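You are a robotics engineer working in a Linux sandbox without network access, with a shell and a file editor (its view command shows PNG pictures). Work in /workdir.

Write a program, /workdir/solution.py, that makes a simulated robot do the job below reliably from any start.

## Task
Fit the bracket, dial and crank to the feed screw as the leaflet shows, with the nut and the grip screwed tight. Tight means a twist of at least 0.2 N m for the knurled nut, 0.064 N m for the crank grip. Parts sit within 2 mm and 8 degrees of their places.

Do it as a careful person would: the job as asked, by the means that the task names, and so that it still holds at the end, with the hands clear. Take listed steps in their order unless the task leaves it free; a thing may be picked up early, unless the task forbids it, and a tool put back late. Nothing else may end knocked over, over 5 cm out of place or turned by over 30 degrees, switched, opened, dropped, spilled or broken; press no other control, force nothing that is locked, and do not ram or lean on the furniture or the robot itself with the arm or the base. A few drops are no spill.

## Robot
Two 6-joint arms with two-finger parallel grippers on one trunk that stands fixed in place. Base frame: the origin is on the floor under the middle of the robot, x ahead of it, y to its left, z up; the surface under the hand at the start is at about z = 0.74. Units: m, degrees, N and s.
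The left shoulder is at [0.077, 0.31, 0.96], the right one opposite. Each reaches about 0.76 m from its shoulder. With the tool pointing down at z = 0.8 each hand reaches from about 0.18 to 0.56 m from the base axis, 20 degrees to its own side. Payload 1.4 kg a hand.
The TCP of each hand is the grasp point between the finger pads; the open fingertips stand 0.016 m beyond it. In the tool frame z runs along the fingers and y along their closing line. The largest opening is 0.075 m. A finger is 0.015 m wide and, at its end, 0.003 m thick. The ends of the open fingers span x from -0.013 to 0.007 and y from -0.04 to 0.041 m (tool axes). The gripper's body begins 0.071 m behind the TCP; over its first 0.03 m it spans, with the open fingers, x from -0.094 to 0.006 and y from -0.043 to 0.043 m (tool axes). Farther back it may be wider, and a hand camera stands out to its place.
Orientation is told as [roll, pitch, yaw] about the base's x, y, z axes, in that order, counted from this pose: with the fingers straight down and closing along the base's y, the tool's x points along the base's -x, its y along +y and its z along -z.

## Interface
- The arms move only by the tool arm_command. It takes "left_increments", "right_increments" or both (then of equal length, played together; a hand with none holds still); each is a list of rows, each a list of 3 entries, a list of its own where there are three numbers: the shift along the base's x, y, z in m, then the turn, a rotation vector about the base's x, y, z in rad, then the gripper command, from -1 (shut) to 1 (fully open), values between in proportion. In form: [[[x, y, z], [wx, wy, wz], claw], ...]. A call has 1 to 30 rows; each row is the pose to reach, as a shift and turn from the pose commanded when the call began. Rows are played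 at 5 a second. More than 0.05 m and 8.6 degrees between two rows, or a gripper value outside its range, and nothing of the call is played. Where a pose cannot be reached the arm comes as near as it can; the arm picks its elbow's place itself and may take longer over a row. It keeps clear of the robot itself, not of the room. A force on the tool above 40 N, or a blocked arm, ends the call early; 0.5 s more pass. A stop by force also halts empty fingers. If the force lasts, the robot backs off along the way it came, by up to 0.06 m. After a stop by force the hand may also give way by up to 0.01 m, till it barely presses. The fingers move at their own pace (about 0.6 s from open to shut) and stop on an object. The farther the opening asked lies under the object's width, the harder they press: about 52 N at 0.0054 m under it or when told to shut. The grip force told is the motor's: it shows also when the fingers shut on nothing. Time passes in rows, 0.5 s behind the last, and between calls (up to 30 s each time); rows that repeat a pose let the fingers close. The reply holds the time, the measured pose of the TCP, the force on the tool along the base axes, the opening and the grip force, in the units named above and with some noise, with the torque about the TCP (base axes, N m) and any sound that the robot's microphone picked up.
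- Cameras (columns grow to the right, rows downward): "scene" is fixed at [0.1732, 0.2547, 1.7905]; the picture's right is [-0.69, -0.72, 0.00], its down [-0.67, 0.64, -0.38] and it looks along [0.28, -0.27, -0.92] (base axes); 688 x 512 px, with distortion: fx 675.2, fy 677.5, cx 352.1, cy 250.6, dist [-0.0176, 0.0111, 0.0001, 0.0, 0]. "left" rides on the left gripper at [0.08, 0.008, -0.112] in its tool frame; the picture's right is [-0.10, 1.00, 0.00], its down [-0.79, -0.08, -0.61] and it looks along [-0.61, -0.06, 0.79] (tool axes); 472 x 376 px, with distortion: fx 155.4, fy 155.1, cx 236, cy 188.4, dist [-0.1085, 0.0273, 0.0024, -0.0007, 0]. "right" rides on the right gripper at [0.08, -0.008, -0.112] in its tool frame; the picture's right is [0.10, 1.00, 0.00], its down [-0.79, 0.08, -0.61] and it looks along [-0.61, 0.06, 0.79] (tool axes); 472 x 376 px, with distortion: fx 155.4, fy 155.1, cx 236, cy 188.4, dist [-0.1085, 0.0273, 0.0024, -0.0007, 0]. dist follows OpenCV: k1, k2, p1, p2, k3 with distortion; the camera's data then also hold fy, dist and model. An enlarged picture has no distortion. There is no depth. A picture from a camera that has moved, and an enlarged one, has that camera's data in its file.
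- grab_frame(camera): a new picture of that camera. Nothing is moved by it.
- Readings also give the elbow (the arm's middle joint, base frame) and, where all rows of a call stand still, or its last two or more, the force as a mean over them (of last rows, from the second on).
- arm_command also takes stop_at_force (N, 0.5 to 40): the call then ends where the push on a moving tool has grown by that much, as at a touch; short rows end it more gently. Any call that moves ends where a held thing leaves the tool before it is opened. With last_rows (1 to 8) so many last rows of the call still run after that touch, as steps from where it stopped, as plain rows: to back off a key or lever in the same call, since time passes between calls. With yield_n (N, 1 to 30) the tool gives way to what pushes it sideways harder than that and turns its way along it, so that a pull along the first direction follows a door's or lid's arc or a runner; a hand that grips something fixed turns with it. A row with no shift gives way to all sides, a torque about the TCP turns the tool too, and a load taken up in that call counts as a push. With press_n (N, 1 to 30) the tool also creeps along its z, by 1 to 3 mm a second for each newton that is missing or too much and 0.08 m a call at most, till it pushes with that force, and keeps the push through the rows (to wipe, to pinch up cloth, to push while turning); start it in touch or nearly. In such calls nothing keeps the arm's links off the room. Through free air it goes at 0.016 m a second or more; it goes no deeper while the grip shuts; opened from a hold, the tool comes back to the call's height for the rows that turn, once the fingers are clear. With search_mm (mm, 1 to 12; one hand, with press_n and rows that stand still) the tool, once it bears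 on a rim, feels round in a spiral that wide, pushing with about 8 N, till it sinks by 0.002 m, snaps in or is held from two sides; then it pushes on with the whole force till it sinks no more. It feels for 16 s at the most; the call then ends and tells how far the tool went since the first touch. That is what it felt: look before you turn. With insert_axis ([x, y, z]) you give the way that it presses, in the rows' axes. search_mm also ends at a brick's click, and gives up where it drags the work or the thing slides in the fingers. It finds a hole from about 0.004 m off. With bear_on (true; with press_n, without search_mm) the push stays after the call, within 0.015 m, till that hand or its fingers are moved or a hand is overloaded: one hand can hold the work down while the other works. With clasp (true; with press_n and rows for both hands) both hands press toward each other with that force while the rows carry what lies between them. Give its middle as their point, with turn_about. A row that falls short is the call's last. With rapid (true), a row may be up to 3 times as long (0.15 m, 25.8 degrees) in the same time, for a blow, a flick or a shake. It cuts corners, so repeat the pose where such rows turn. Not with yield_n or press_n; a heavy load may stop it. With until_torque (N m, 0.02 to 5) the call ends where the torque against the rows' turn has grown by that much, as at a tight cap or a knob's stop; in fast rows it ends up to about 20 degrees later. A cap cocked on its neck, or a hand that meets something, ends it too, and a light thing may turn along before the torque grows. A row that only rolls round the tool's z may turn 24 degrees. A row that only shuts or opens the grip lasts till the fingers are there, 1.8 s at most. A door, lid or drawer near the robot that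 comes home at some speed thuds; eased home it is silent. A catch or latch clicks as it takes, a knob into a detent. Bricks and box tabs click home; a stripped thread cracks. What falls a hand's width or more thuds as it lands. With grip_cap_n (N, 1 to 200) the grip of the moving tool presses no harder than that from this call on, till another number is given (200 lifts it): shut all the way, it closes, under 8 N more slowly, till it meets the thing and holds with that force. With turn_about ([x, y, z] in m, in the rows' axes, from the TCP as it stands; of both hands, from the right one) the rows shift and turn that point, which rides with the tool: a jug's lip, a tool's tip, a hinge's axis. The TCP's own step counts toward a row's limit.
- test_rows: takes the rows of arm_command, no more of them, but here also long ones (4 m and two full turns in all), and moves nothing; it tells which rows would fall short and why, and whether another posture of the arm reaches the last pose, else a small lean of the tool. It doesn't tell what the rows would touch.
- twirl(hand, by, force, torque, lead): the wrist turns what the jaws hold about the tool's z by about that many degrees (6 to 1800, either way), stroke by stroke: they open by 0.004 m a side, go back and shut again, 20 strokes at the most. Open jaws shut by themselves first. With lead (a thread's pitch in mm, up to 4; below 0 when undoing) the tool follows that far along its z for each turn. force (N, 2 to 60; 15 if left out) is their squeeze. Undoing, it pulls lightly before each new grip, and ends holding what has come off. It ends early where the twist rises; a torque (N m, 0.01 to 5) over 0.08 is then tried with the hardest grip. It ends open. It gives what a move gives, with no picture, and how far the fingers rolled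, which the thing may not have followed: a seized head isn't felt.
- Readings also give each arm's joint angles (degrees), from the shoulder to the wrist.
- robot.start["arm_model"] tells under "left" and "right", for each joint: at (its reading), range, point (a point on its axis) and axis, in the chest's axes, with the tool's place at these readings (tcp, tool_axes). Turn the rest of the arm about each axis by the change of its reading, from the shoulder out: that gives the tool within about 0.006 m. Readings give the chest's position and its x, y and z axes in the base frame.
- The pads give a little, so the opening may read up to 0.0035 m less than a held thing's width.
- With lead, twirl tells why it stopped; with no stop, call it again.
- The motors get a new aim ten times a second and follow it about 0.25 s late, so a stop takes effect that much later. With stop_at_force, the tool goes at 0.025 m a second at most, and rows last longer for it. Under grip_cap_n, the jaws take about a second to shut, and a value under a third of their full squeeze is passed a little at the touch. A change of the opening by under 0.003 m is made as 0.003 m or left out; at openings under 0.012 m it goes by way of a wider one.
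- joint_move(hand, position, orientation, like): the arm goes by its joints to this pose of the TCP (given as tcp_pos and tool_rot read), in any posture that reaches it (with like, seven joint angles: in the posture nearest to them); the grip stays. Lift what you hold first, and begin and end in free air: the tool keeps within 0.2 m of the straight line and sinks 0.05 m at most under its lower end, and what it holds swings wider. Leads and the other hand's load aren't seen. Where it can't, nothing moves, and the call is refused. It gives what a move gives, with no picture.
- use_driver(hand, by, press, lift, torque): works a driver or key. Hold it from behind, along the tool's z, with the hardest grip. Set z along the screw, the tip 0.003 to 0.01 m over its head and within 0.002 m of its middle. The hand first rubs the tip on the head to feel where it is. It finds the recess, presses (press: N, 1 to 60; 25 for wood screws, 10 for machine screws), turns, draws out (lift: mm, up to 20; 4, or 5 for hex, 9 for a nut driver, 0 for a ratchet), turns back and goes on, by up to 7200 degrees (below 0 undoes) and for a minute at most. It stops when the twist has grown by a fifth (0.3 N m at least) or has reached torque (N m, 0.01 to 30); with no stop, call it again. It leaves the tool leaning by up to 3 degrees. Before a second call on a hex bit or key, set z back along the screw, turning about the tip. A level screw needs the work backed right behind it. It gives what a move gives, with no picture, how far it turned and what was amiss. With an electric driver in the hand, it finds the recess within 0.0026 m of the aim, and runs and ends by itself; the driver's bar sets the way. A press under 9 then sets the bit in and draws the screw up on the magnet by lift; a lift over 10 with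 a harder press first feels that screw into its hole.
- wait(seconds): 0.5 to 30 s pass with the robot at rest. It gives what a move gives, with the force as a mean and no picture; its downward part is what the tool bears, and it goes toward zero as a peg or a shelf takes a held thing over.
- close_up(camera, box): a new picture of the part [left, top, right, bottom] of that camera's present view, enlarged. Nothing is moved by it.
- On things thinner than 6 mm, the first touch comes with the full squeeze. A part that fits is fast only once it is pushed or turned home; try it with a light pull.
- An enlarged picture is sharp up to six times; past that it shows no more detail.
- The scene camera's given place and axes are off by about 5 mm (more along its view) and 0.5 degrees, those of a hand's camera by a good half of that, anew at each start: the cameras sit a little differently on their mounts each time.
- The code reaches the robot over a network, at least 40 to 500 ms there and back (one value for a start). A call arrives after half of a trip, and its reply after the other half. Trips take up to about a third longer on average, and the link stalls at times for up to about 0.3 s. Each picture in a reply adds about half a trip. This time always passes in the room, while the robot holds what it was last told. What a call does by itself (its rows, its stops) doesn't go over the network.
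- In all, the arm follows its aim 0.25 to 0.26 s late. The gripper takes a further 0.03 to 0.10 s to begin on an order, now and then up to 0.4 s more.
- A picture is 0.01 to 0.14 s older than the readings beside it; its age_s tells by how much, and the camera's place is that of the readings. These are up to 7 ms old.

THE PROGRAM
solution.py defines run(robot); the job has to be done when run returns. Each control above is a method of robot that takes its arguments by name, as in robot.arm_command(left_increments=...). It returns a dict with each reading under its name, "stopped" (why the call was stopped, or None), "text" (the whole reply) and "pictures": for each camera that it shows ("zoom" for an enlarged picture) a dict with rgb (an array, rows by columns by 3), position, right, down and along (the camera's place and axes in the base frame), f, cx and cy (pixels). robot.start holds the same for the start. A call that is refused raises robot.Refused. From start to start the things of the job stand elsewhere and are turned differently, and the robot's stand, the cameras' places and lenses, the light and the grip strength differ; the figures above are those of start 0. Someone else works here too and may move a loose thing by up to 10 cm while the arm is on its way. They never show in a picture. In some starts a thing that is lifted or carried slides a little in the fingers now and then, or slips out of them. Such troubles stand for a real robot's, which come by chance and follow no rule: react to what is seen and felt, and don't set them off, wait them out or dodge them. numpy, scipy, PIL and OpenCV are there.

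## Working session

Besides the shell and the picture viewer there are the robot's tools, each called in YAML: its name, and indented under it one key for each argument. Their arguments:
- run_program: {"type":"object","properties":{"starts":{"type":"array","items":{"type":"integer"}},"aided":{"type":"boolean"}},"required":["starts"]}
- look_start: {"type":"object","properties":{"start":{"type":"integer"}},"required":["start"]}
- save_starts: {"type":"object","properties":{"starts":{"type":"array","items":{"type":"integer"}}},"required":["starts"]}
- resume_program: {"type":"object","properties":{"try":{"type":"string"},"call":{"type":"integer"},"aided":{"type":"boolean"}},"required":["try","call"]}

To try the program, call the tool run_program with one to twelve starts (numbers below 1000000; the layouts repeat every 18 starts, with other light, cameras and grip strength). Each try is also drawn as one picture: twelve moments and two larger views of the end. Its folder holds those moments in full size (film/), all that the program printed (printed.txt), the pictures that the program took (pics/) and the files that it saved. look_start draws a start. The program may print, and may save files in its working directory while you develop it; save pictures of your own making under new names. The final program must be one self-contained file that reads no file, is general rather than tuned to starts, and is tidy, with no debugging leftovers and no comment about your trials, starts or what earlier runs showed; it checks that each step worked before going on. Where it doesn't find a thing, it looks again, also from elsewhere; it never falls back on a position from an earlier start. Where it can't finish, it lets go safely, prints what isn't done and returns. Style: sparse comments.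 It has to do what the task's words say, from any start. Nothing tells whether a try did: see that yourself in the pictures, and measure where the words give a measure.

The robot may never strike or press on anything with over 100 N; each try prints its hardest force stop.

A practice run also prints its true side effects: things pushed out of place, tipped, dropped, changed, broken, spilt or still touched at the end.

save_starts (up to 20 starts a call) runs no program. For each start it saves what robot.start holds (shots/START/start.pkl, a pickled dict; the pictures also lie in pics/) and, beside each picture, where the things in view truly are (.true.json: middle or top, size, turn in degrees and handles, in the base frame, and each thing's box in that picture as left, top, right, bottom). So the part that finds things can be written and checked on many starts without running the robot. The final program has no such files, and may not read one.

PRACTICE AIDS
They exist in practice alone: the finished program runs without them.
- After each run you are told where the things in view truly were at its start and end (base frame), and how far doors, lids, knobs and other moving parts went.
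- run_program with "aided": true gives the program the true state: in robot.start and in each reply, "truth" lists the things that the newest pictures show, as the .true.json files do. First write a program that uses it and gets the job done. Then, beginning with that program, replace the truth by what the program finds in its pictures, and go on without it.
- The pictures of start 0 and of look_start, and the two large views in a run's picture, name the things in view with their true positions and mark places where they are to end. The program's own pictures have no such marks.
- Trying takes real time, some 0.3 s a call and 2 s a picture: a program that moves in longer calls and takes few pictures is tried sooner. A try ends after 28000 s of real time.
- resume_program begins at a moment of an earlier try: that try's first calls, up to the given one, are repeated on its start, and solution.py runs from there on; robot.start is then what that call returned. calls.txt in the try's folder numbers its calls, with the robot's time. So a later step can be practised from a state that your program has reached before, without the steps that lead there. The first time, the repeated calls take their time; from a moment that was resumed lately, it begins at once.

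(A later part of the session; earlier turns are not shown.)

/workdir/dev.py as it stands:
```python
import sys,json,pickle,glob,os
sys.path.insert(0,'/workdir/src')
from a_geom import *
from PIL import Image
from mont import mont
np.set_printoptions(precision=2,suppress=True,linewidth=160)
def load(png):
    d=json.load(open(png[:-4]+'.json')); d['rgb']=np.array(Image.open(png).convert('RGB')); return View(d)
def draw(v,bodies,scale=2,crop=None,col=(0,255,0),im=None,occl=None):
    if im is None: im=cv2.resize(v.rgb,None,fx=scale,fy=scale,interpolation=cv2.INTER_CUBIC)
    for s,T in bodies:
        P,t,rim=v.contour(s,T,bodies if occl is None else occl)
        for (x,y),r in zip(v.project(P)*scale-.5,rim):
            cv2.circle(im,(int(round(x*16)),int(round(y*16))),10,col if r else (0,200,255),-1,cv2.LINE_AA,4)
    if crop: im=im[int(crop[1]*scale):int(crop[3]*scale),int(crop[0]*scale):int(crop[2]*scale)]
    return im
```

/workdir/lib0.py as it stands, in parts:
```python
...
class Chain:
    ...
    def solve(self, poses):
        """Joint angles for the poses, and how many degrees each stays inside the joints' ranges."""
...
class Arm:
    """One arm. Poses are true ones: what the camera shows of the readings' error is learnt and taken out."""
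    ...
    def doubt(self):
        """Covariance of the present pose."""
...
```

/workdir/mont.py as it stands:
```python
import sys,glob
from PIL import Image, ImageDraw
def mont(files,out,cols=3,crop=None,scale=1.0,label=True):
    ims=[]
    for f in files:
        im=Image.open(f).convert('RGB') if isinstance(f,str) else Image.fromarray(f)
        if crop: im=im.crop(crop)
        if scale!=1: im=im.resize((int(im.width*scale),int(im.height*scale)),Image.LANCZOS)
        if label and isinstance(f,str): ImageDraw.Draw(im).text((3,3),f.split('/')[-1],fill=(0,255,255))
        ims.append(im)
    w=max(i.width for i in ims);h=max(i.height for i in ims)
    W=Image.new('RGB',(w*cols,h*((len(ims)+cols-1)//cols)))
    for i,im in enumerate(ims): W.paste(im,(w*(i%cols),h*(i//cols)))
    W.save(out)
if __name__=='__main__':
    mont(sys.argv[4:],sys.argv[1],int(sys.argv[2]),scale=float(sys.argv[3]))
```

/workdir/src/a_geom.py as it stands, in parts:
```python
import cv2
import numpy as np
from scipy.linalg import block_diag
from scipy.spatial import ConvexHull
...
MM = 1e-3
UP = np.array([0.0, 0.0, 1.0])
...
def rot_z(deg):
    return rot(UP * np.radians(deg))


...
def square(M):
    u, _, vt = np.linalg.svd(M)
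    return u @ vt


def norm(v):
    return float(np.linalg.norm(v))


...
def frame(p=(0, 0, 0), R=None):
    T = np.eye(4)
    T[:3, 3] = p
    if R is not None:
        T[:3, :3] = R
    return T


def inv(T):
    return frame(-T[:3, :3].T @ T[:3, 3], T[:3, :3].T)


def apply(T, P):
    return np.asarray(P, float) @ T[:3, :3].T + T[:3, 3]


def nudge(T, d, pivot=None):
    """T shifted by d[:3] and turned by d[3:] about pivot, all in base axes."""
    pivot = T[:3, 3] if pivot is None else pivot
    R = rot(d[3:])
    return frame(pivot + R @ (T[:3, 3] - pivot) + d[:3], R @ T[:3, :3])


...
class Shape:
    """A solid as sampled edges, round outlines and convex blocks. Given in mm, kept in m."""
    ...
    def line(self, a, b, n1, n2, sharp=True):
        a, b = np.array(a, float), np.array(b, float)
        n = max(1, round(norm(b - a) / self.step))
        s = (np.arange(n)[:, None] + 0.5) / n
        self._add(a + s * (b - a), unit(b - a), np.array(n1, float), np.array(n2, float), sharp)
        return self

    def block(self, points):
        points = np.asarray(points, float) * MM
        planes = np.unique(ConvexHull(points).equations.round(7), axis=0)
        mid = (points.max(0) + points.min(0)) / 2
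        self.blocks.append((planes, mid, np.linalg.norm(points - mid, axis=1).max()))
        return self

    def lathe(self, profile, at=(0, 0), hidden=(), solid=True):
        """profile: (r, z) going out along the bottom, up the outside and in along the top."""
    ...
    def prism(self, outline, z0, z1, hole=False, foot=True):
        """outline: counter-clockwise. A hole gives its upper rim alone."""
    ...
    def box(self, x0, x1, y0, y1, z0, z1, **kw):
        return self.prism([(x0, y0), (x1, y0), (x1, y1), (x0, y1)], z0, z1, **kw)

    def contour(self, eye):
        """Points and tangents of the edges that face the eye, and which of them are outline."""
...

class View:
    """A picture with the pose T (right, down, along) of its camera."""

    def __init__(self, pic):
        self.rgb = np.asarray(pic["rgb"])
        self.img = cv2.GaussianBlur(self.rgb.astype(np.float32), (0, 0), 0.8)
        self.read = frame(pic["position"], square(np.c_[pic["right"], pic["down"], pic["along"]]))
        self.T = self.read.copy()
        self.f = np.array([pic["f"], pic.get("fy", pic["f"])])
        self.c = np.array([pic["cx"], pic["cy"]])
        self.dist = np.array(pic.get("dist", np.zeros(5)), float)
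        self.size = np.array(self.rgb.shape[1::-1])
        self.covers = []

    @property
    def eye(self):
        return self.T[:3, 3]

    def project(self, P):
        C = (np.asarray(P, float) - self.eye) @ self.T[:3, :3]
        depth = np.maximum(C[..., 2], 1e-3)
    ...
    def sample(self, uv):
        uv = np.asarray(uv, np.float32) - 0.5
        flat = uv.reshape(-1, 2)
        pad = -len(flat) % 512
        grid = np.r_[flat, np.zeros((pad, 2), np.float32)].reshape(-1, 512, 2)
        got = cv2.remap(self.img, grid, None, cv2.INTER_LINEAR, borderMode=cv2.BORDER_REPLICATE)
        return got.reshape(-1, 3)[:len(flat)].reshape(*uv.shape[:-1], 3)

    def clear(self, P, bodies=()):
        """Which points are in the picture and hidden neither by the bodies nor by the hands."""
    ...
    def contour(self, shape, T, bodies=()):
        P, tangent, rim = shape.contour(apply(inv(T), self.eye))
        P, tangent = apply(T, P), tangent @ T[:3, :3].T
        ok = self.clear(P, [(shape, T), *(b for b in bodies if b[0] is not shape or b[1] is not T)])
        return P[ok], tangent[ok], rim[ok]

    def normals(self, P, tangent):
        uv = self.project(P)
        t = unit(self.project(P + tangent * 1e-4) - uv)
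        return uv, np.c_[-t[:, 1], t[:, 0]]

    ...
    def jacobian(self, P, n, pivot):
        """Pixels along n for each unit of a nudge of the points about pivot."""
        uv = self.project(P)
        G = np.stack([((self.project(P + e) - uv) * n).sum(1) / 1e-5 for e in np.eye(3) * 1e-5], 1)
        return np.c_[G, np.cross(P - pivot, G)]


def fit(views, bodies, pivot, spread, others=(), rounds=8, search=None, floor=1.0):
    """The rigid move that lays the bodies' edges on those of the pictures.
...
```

View /workdir/pics/a.png

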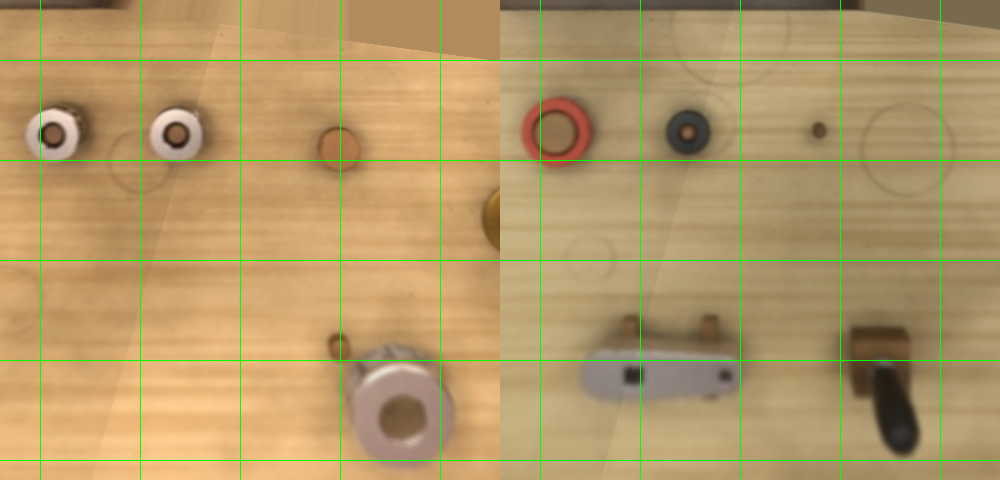

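```bash
cd /workdir && python3 - <<'EOF'
s=open('src/a_geom.py').read()
s=s.replace('''import cv2
import numpy as np
''','''from dataclasses import dataclass
from functools import cached_property, lru_cache

import cv2
import numpy as np
''')
s=s.replace('''        self.covers = []

    @property
    def eye(self):''','''        self.covers = []

    @cached_property
    def field(self):
        return edge_field(self.img, 1.2)

    @property
    def eye(self):''')
s=s.replace('''class View:
''','''def edge_field(img, blur):
    """Edge direction as a doubled angle; its length saturates with the contrast."""
    img = np.sqrt(img + 20) * 22
    gx, gy = (cv2.Sobel(img, cv2.CV_32F, *d) / 8 for d in ((1, 0), (0, 1)))
    xx, yy, xy = (gx * gx).sum(2), (gy * gy).sum(2), (gx * gy).sum(2)
    return cv2.GaussianBlur(np.dstack([xx - yy, 2 * xy]) / (xx + yy + 50)[..., None], (0, 0), blur)


def stencil(uv, n):
    """Edge points drawn for matching against an edge field, and the pixel of its corner."""
    corner = np.floor(uv.min(0)).astype(int)
    x, y = (uv - corner).astype(int).T
    out = np.zeros((y.max() + 1, x.max() + 1, 2), np.float32)
    np.add.at(out, (y, x), np.c_[n[:, 0] ** 2 - n[:, 1] ** 2, 2 * n[:, 0] * n[:, 1]] / len(uv))
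    return out, corner


def correlate(field, mask, corner, low, high):
    """The match of a stencil for all shifts from low to high (x, y)."""
    (x0, y0), (x1, y1) = corner + low, corner + high + mask.shape[1::-1]
    crop = cv2.warpAffine(field, np.float32([[1, 0, -x0], [0, 1, -y0]]), (int(x1 - x0), int(y1 - y0)),
                          flags=cv2.INTER_NEAREST)
    return cv2.matchTemplate(crop, mask, cv2.TM_CCORR)


class View:
''')
s+='''

def locate(views, shape, T, reach, spread, others=(), turns=(0,)):
    """Finds a shape up to `reach` from T, trying the turns about its axis. Returns its pose and support."""
    best = -np.inf, T
    for turn in turns:
        guess = T @ frame(R=rot_z(turn))
        rows, shifts, total = [], [], 0.0
        for v in views:
            P, tangent, _ = v.contour(shape, guess, others)
            if len(P) < 12:
                continue
            mid = P.mean(0)
            r = int(min(reach * v.f[0] / norm(mid - v.eye), 150)) + 1
            score = correlate(v.field, *stencil(*v.normals(P, tangent)), -r, r)
            far = np.square(np.arange(-r, r + 1) / r)
            score *= 1 - 0.15 * (far[:, None] + far)
            total += score.max()
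            shifts += list(np.array(np.unravel_index(score.argmax(), score.shape))[::-1] - r)
            rows += list(v.jacobian(np.array([mid, mid]), np.eye(2), mid)[:, :3])
        if rows and total > best[0]:
            A = np.array(rows) * spread[:3]
            shift = np.linalg.solve(A.T @ A + np.eye(3), A.T @ shifts) * spread[:3]
            best = total, nudge(guess, np.r_[shift, 0, 0, 0])
    T = best[1]
    search = np.minimum(spread, [0.5 * MM] * 3 + [0.15] * 3)
    move, _, support = fit(views, [(shape, T)], T[:3, 3], spread, others, 9, search, 1.3)
    return move @ T, support
'''
open('src/a_geom.py','w').write(s)
EOF
cat > src/c_parts.py <<'EOF'


def hull_of(*circles):
    a = np.arange(40) * np.pi / 20
    points = np.concatenate([np.c_[x + r * np.cos(a), r * np.sin(a)] for x, r in circles])
    return points[ConvexHull(points).vertices]


def washer(radius, height, bore, edge):
    return Shape().lathe([(bore, 0), (radius - edge, 0), (radius, edge), (radius, height - edge),
                          (radius - edge, height), (bore, height), (bore, 0)])


def bracket():
    s = Shape(2).lathe([(0, 8), (22, 8), (22, 19.3), (21.3, 20), (13.7, 20), (13.7, 16.4)], solid=False)
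    s.lathe([(14.7, 16.4), (6.35, 16.4), (6.35, 0)]).prism(hull_of((0, 23), (30.2, 8.9), (-30.2, 8.9)), 0, 8)
    for x in (30.2, -30.2):
        s.lathe([(4.4, 8), (3.4, 8), (3.4, 0)], at=(x, 0))
    return s.block([(*p, z) for p in hull_of((0, 22)) for z in (8, 16.4)])


def crank():
    s = Shape().prism(hull_of((-13.4, 12.3), (44, 9.05)), 0, 12).box(-4.6, 4.6, -4.6, 4.6, 0, 12, hole=True)
    return s.lathe([(4.5, 12), (3.5, 12), (3.5, 0)], at=(THROW / MM, 0))


def board():
    s = Shape(6).box(-175, 105, -360, 360, -15, 0, foot=False)
    s.step = 2
    for sy in (1, -1):
        s.box(-26.4, 26.4, *sorted((sy * 22.4, sy * 32.4)), 0, 22)
        for sx in (1, -1):
            s.box(*sorted((sx * 16.4, sx * 26.4)), *sorted((sy * 6, sy * 22.4)), 0, 22)
    return s


def screw():
    s = Shape(2).box(-16, 16, -22, 22, 0, 26)
    s.step = 1
    s.lathe([(0, 26), (7.8, 26), (7.8, 86), (13, 86), (13, 92), (6, 92), (6, 149.6), (4.2, 150.6)])
    return s.box(-4.15, 4.15, -4.15, 4.15, 150.6, 163).lathe([(0, 163), (3.9, 163), (3.9, 178.3), (3.05, 181), (0, 181)])


@lru_cache(None)
def hand(opening):
    """What a hand hides, for an opening in mm."""
    s = Shape()
    for side in (1, -1):
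        s.block([(x, side * (opening / 2 + y), z) for x, y, z in
                 [(8, -1, 16.5), (-6, -1, 16.5), (8, 3.5, 16.5), (-6, 3.5, 16.5),
                  (8, -1, -34), (-55, -1, -34), (8, 18, -34), (-55, 10, -34)]])
        s.block([(x, side * (opening / 2 + y), z) for x, y, z in
                 [(8, -1, -34), (-55, -1, -34), (8, 18, -34), (-55, 10, -34)]
                 + [(x, y, z) for x in (9, -96) for y in (-1, 28) for z in (-46, -62)]])
    s.block([(x, y, z) for x in (10, -97) for y in (-50, 50) for z in (-55, -88)])
    return s.block([(x, y, z) for x in (-13, -80) for y in (-34, 34) for z in (-88, -240)])


@lru_cache(None)
def fingertips(opening):
    """The fingers' outline as their own camera sees it."""
    s = Shape(1)
    for side in (1, -1):
        points = [(x, side * (opening / 2 + y), z) for x, y, z in
                  [(7, 13.45, -28), (7, 6.94, -12.41), (7, 2.29, 13.5), (7, 1.79, 14.4), (7, 1.15, 14.4), (5, 0, 16),
                   (-4.77, 0, 16), (-15.19, 0, 5), (-25.29, 0, -10), (-32.07, 0, -25)]]
        for a, b in zip(points, points[1:]):
            s.line(a, b, UP, -UP)
    return s


@lru_cache(None)
def hand_balls(opening):
    """Balls (x, y, z, radius with some room) that fill a hand."""
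    balls = [(-45, 0, z, 38) for z in (-100, -130, -165, -200)] + [(87, 0, -119, 21)]
    balls += [(x, 0, -118, 10) for x in (0, 20, 40, 60)]
    balls += [(x, y, -71, 18) for x in (-4, -30, -56, -82) for y in (-34, -11, 11, 34)]
    for side in (1, -1):
        balls += [(x, side * (opening / 2 + y), z, r) for x, y, z, r in
                  [(4.5, 2, 13.5, 2.5), (-3, 2, 13, 3), (3, 3, 4, 5), (-9, 2, 4, 5), (1, 5, -8, 8), (-17, 3, -8, 8),
                   (0, 8, -23, 10), (-28, 4, -23, 10), (-2, 15, -44, 14), (-40, 14, -44, 14), (-78, 14, -52, 16)]]
    return np.array(balls) * MM


@dataclass(frozen=True, eq=False)
class Kind:
    """A sort of part. Lengths in mm, from the middle of its foot."""
    name: str
    shape: Shape
    height: float
    width: float            # between the fingers
    hold: float             # how high the fingers' lowest corner goes
    bulk: tuple             # upright cylinders that hold it: x, radius, top
    face: tuple             # inner and outer radius of its top
    colour: tuple           # red and blue over green, and brightness: logs, against the board's
    period: float = 0       # the turn after which it looks the same; 0 where it is round


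THROW = 44.3 * MM
BOARD, SCREW = board(), screw()
RACE = Kind("thrust race", washer(13, 9, 6.6, 0.5), 9, 26, 2, ((0, 13, 9),), (7, 12), (0, 0, 0))
BRACKET = Kind("bracket", bracket(), 20, 44, 10, ((0, 23, 20), (27, 13, 8), (-27, 13, 8)), (15, 21), (0, 0, 0), 180)
HUB = Kind("hub", Shape().lathe([(6.35, 0), (19, 0), (19, 3.1), (18.2, 3.9), (11, 3.9), (11, 25), (10, 26), (6.35, 26),
                                 (6.35, 0)]), 26, 22, 9, ((0, 19, 4), (0, 11, 26)), (7, 10), (0, 0, 0))
DIAL = Kind("dial", washer(25.1, 18, 11.6, 1), 18, 50.4, 4, ((0, 25.2, 18),), (13, 24), (0, 0, 0))
FIBRE = Kind("fibre washer", washer(17.1, 4, 11.5, 0.65), 4, 34.2, -1.5, ((0, 17, 4),), (12, 16.5), (0, 0, 0))
CRANK = Kind("crank", crank(), 12, 22.5, 2, ((-13, 12.3, 12), (6, 12, 12), (25, 11, 12), (44, 9, 12)), (6, 11),
             (0, 0, 0), 360)
WASHER = Kind("black washer", washer(11, 4, 4.3, 0.7), 4, 22, -1.5, ((0, 11, 4),), (5, 10), (0, 0, 0))
NUT = Kind("nut", Shape().lathe([(4.2, 0), (9, 0), (9, 2.5), (12.2, 2.5), (13.2, 3.5), (13.2, 14), (12.2, 15), (4.6, 15),
                                 (4.6, 0)]), 15, 26.4, 3, ((0, 13.2, 15),), (5.5, 12), (0, 0, 0))
GRIP = Kind("grip", Shape().lathe([(0, 0), (3, 0), (3, 10), (6.4, 10), (6.4, 13), (8, 20), (8.8, 36), (8.8, 46), (8.2, 53),
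                                   (6, 58), (0, 58)], hidden=(4, 5, 6, 7, 8)), 58, 17.6, 30, ((0, 9, 58),), (0, 7), (0, 0, 0))
KINDS = [RACE, BRACKET, HUB, DIAL, FIBRE, CRANK, WASHER, NUT, GRIP]
BOARD_TOP = 0.755
EOF
cat > src/e_scan.py <<'EOF'


def tints(rgb):
    r, g, b = np.moveaxis(np.log(rgb + 8), -1, 0)
    return np.stack([r - g, b - g, g], -1)


def flatten(view, base, xs, ys, z):
    """The picture laid on a level grid of the frame `base`, and where it shows that plane."""
    P = apply(base, np.stack(np.broadcast_arrays(xs[None], ys[:, None], z), -1))
    coarse = P[::4, ::4]
    seen = view.clear(coarse.reshape(-1, 3)).reshape(coarse.shape[:2])
    seen = cv2.resize(seen.astype(np.float32), P.shape[1::-1])
    return view.sample(view.project(P)), seen


def board_tint(view, base):
    img, seen = flatten(view, base, np.arange(-0.17, 0.1, 0.005), np.arange(-0.35, 0.35, 0.005), 0)
    return np.median(tints(img[seen > 0.9]), axis=0) if (seen > 0.9).sum() > 50 else None


def peaks(score, count, apart):
    score = score.copy()
    for _ in range(count):
        y, x = np.unravel_index(score.argmax(), score.shape)
        yield score[y, x], x, y
        cv2.circle(score, (int(x), int(y)), int(apart), -9.0, -1)


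def scan(view, base, kind, count=4, step=1.25 * MM):
    """The likeliest places for a part on and round the board, as (score, pose)."""
    xs, ys = np.arange(-0.30, 0.20, step), np.arange(-0.50, 0.50, step)
    top = (kind.height + 3) * MM
    img, seen = flatten(view, base, xs, ys, top)
    tint = board_tint(view, base)
    if tint is None:
        return []
    alike = np.exp(-0.5 * (((tints(img) - tint - kind.colour) / TINT_SPREAD) ** 2).sum(2)).astype(np.float32) * seen
    span = np.hypot(*np.mgrid[-20:21, -20:21]) * step / MM
    face = ((span >= kind.face[0]) & (span <= kind.face[1])).astype(np.float32)
    colour = cv2.filter2D(alike, -1, face / face.sum())
    field = edge_field(img, 0.7) * seen[..., None]
    P, tangent, _ = kind.shape.contour(UP)
    upper = P[:, 2] > (kind.height - (7 if kind is GRIP else 1.2)) * MM
    turns = np.arange(0, 360, 6) if kind is CRANK else [0]
    edges = np.array([correlate(field, *stencil(P[upper] @ rot_z(turn)[:2].T / step + 0.5,
                                                np.cross(tangent[upper], UP) @ rot_z(turn)[:2].T),
                                np.zeros(2, int), np.array([len(xs), len(ys)]) - 1) for turn in turns])
    score = (edges.max(0) + 0.1) * (colour + 0.15)
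    return [(s, base @ frame([xs[x], ys[y], 3 * MM], rot_z(turns[edges[:, y, x].argmax()])))
            for s, x, y in peaks(score, count, 15 * MM / step)]


TINT_SPREAD = np.array([0.15, 0.2, 0.5])
EOF
cat > build.sh <<'EOF'
cat src/[a-z]_*.py > lib0.py
EOF
sh build.sh; sed -i 's/^from a_geom import \*/from lib0 import */' dev.py
cat > t8.py <<'EOF'
from dev import *
names={'thrust race':RACE,'fibre washer':FIBRE,'black washer':WASHER,'graduated dial':DIAL,'dial hub':HUB,'knurled nut':NUT,'screw bracket':BRACKET,'crank arm':CRANK,'crank grip':GRIP}
def tpose(t):
    k=names[t['name']];T=frame([*t['centre'][:2],t['centre'][2]-k.height/2e3],rot_z(t['yaw']))
    return T@frame([-.0137,0,0]) if k is CRANK else T
if __name__=='__main__':
  data=[]
  for f in sorted(glob.glob('runs/010*/log.pkl')):
    st,log=pickle.load(open(f,'rb'));tr={}
    for e in log:
        for t in e['truth']: tr[t['name'],tuple(t['centre'])]=t
    O=frame([*[t for t in tr.values() if t['name']=='feed screw'][0]['centre'][:2],.755])
    for e in log[1:]:
        v=View(e['pic']);tool=e['read'];mount=inv(tool)@v.T;best=None
        for i in range(8):
            v.T=nudge(tool,np.r_[0,0,-.006,np.random.randn(3)*.03])@mount
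            for sp in(1,.3):
                v.covers=[(hand(75),v.T@inv(mount))]
                M,C,sup=fit([v],[(BOARD,O),(SCREW,O)],tool[:3,3],[.01]*3+[.08]*3,search=np.r_[[.004]*3,[.03]*3]*sp,rounds=9,floor=.7)
                v.T=inv(M)@v.T
            if best is None or sup>best[0]: best=(sup,v.T.copy())
            if sup>.65: break
        print(round(best[0],2),end=' ')
        data.append((f,e['tag'],[e['pic']]+e['zooms'],best[1],best[1]@inv(mount),O,[t for t in tr.values() if t['name'] in names]))
  pickle.dump(data,open('survey.pkl','wb'))
  cols={k:[] for k in KINDS}
  for f,tag,pics,T,tool,O,things in data:
    for p in pics:
        v=View(p);v.T=T;v.covers=[(hand(75),tool)];bt=board_tint(v,O)
        if bt is None: continue
        for t in things:
            k=names[t['name']];a=np.arange(24)*np.pi/12;r=np.mean(k.face)
            P=apply(tpose(t),np.c_[r*np.cos(a),r*np.sin(a),a*0+k.height-(4 if k is GRIP else 0)]*MM)
            if v.clear(P).all() and norm(P[0]-v.eye)<.42: cols[k].append(np.median(tints(v.sample(v.project(P))),0)-bt)
  print()
  for k,c in cols.items(): print(k.name,len(c),np.median(c,0),np.std(c,0),np.min(c,0),np.max(c,0))
EOF
python3 t8.py
```

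```text
0.65 0.7 0.56 0.69 0.68 0.66 0.64 0.58 0.43 0.67 0.46 0.38 0.43 0.65 0.39 0.67 0.66 0.67 0.64 0.67 0.68 0.69 0.65 0.59 0.64 0.67 0.62 0.6 0.69 0.35 0.64 0.67 
thrust race 48 [-0.08  0.25 -0.07] [0.05 0.11 0.13] [-0.12 -0.03 -0.5 ] [0.07 0.31 0.2 ]
bracket 20 [-0.1   0.13  0.14] [0.03 0.04 0.18] [-0.14  0.02 -0.37] [-0.02  0.23  0.31]
hub 21 [ 0.08 -0.28 -0.45] [0.04 0.11 0.18] [ 0.   -0.34 -0.65] [0.15 0.01 0.03]
dial 19 [-0.08  0.26 -0.07] [0.05 0.09 0.15] [-0.12 -0.01 -0.33] [0.02 0.3  0.13]
fibre washer 24 [ 0.48  0.05 -0.52] [0.15 0.04 0.14] [ 0.08 -0.04 -0.8 ] [ 0.62  0.11 -0.14]
crank 22 [-0.06  0.26 -0.11] [0.01 0.07 0.08] [-0.08  0.03 -0.18] [-0.04  0.28  0.1 ]
black washer 27 [-0.04  0.17 -0.88] [0.07 0.12 0.25] [-0.12 -0.08 -1.1 ] [ 0.13  0.3  -0.16]
nut 21 [ 0.08 -0.33 -0.33] [0.06 0.11 0.23] [-0.08 -0.4  -0.64] [0.18 0.01 0.23]
grip 22 [-0.02  0.11 -1.03] [0.03 0.09 0.3 ] [-0.08 -0.03 -1.14] [0.06 0.27 0.01]
```

```bash
cd /workdir && cat >> src/a_geom.py <<'EOF'


def seek(view, bodies, pivot, cov, others=(), count=3):
    """A random search for moves, within cov, that bring the bodies near the picture's edges."""
    P, tangent, _ = (np.concatenate(a) for a in zip(*(view.contour(*b, [*bodies, *others]) for b in bodies)))
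    if len(P) < 20:
        return
    every = len(P) // 250 + 1
    P, tangent = P[::every], tangent[::every]
    uv, n = view.normals(P, tangent)
    J = np.stack([view.jacobian(P, np.tile(e, (len(P), 1)), pivot) for e in np.eye(2)], 1) @ np.linalg.cholesky(cov)
    wanted = np.c_[n[:, 0] ** 2 - n[:, 1] ** 2, 2 * n[:, 0] * n[:, 1]]
    size = np.sqrt(np.median((J ** 2).sum((1, 2))))
    fields = [cv2.GaussianBlur(view.field, (0, 0), size * k + 0.3) for k in (0.15, 0.08, 0.03)]
    rng = np.random.default_rng(0)

    def score(samples, field):
        x, y = np.clip(uv[..., None] + J @ samples.T, 0, view.size[:, None] - 1).astype(int).transpose(1, 0, 2)
        return np.einsum("psk,pk->s", field[y, x], wanted) * np.exp(-0.01 * (samples ** 2).sum(1))

    first = rng.normal(size=(4000, 6)) * 1.2
    merit = score(first, fields[0])
    for _ in range(count):
        best = first[merit.argmax()]
        merit[np.linalg.norm(np.einsum("pik,sk->spi", J[::10], first - best), axis=2).mean(1) < 0.5 * size] = -np.inf
        for field, spread in zip([fields[0], fields[1], fields[1], fields[2]], (0.5, 0.35, 0.2, 0.1)):
            near = best + rng.normal(size=(300, 6)) * spread
            best = near[np.argsort(score(near, field))[-5:]].mean(0)
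        yield nudge(np.eye(4), np.linalg.cholesky(cov) @ best, pivot)
EOF
python3 - <<'EOF'
s=open('src/c_parts.py').read()
cols=['(-0.08, 0.26, -0.07)','(-0.1, 0.13, 0.14)','(0.08, -0.28, -0.45)','(-0.08, 0.26, -0.07)','(0.48, 0.05, -0.52)','(-0.06, 0.26, -0.11)','(-0.04, 0.17, -0.9)','(0.08, -0.33, -0.33)','(-0.02, 0.11, -1.03)']
for c in cols: s=s.replace('(0, 0, 0)',c,1)
open('src/c_parts.py','w').write(s)
s=open('src/e_scan.py').read().replace('[0.15, 0.2, 0.5]','[0.1, 0.12, 0.3]')
open('src/e_scan.py','w').write(s)
EOF
sh build.sh
cat > t9.py <<'EOF'
from dev import *
from t8 import names,tpose
import time
class Rb: pass
data=[]
for f,tag,pics,T,tool,O,things in pickle.load(open('survey.pkl','rb')):
    st,log=pickle.load(open(f,'rb'));e=[e for e in log[1:] if np.array_equal(e['pic']['rgb'],pics[0]['rgb'])][0]
    rb=Rb();rb.start=st;a=Arm(rb,e['h']);a.q=e['q'];cov=a.doubt()+np.diag([.01,.01,0,0,0,0])**2
    v=View(pics[0]);tool=e['read'];v.covers=[(hand(75),tool)];mount=inv(tool)@v.T;t0=time.time()
    O2=frame(O[:3,3]+np.r_[np.random.randn(2)*.01,0]);res=[]
    for M0 in seek(v,[(BOARD,O2),(SCREW,O2)],tool[:3,3],cov):
        M,C,sup=fit([v],[(BOARD,M0@O2),(SCREW,M0@O2)],tool[:3,3],[.01]*3+[.08]*3,search=[.002]*3+[.008]*3,rounds=9,floor=.7)
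        res.append((sup,M@M0@O2))
    print([round(r[0],2) for r in res],end=' ')
    sup,Ob=max(res,key=lambda r:r[0]);T=O@inv(Ob)@v.T
    data.append((f,tag,pics,T,T@inv(mount),O,things))
print(time.time()-t0)
pickle.dump(data,open('survey.pkl','wb'))
res={k:[] for k in KINDS}
for f,tag,pics,T,tool,O,things in data:
    v=View(pics[0]);v.T=T;v.covers=[(hand(75),tool)];t0=time.time()
    for k in KINDS:
        tp=[tpose(t) for t in things if names[t['name']] is k]
        vis=[p for p in tp if v.clear(apply(p,[[0,0,k.height*MM]])).all() and abs(p[1,3]-v.eye[1])<.22]
        if not vis: continue
        c=scan(v,O,k)
        hit=[min(norm((p-q)[:2,3]) for p in tp)<.016 for s,q in c]
        res[k].append(f"{max([s for (s,q),h in zip(c,hit) if h],default=0):.2f}/{max([s for (s,q),h in zip(c,hit) if not h],default=0):.2f}")
print(time.time()-t0)
for k in KINDS: print(k.name,*res[k])
EOF
OMP_NUM_THREADS=1 python3 t9.py
```

```text
[0.66, 0.66, 0.66] [0.7, 0.7, 0.7] [0.57, 0.58, 0.58] [0.69, 0.69, 0.56] [0.68, 0.68, 0.32] [0.66, 0.66, 0.66] [0.64, 0.64, 0.64] [0.58, 0.58, 0.57] [0.64, 0.65, 0.65] [0.67, 0.67, 0.34] [0.71, 0.71, 0.55] [0.6, 0.61, 0.61] [0.73, 0.73, 0.73] [0.65, 0.65, 0.65] [0.67, 0.67, 0.67] [0.67, 0.61, 0.67] [0.67, 0.66, 0.66] [0.67, 0.67, 0.67] [0.63, 0.64, 0.63] [0.67, 0.68, 0.58] [0.68, 0.68, 0.68] [0.69, 0.69, 0.68] [0.65, 0.65, 0.65] [0.59, 0.59, 0.44] [0.64, 0.64, 0.64] [0.67, 0.67, 0.67] [0.62, 0.61, 0.62] [0.59, 0.6, 0.6] [0.68, 0.68, 0.68] [0.68, 0.68, 0.68] [0.64, 0.54, 0.64] [0.64, 0.5, 0.64] 0.23357176780700684
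2.5433273315429688
thrust race 0.67/0.58 0.94/0.38 0.71/0.46 0.87/0.56 0.00/0.34 0.64/0.39 0.53/0.53 0.91/0.47 0.00/0.48 0.95/0.35 0.81/0.38 0.95/0.46 0.43/0.55 0.96/0.39 0.84/0.57 0.91/0.53
bracket 0.64/0.28 0.84/0.26 0.58/0.27 0.67/0.28 0.35/0.27 0.49/0.48 0.69/0.25 0.80/0.25 0.55/0.24 0.00/0.42 0.57/0.55 0.70/0.43 0.78/0.28 0.59/0.24 0.77/0.24 0.00/0.23 0.48/0.24
hub 0.54/0.23 0.64/0.24 0.43/0.68 0.47/0.27 0.31/0.33 0.41/0.29 0.66/0.35 0.40/0.24 0.49/0.21 0.64/0.41 0.62/0.33 0.54/0.32 0.54/0.54 0.46/0.25 0.54/0.24
dial 0.29/0.36 0.35/0.36 0.89/0.43 0.38/0.32 0.89/0.46 0.38/0.33 0.59/0.34 0.99/0.32 1.00/0.34 0.89/0.37 0.63/0.40 0.98/0.31 0.36/0.40 0.48/0.38
fibre washer 0.46/0.10 0.85/0.10 0.49/0.11 0.31/0.10 0.73/0.08 0.18/0.11 0.65/0.10 0.43/0.11 0.43/0.12 0.82/0.11 0.45/0.09 0.85/0.09 0.61/0.09 0.77/0.10 0.36/0.10 0.80/0.11 0.46/0.09 0.75/0.09
crank 0.67/0.47 0.79/0.52 0.52/0.49 0.60/0.52 0.00/0.42 0.58/0.45 0.61/0.46 0.74/0.51 0.38/0.37 0.67/0.56 0.56/0.45 0.64/0.52 0.50/0.49 0.67/0.47 0.58/0.41 0.63/0.52
black washer 0.90/0.38 0.95/0.38 0.53/0.24 0.92/0.29 0.16/0.25 0.79/0.26 0.44/0.27 0.89/0.42 0.41/0.30 0.95/0.39 0.53/0.45 0.90/0.49 0.30/0.42 0.89/0.30 0.47/0.31 0.90/0.33
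nut 0.54/0.21 0.56/0.14 0.21/0.19 0.56/0.22 0.22/0.33 0.56/0.22 0.71/0.15 0.58/0.28 0.52/0.40 0.54/0.42 0.55/0.31 0.57/0.34 0.28/0.19 0.32/0.13
grip 0.47/0.60 0.51/0.63 0.37/0.48 0.48/0.56 0.00/0.30 0.48/0.52 0.45/0.51 0.52/0.65 0.48/0.49 0.54/0.67 0.48/0.60 0.48/0.69 0.30/0.55 0.49/0.55 0.46/0.56 0.52/0.51
```

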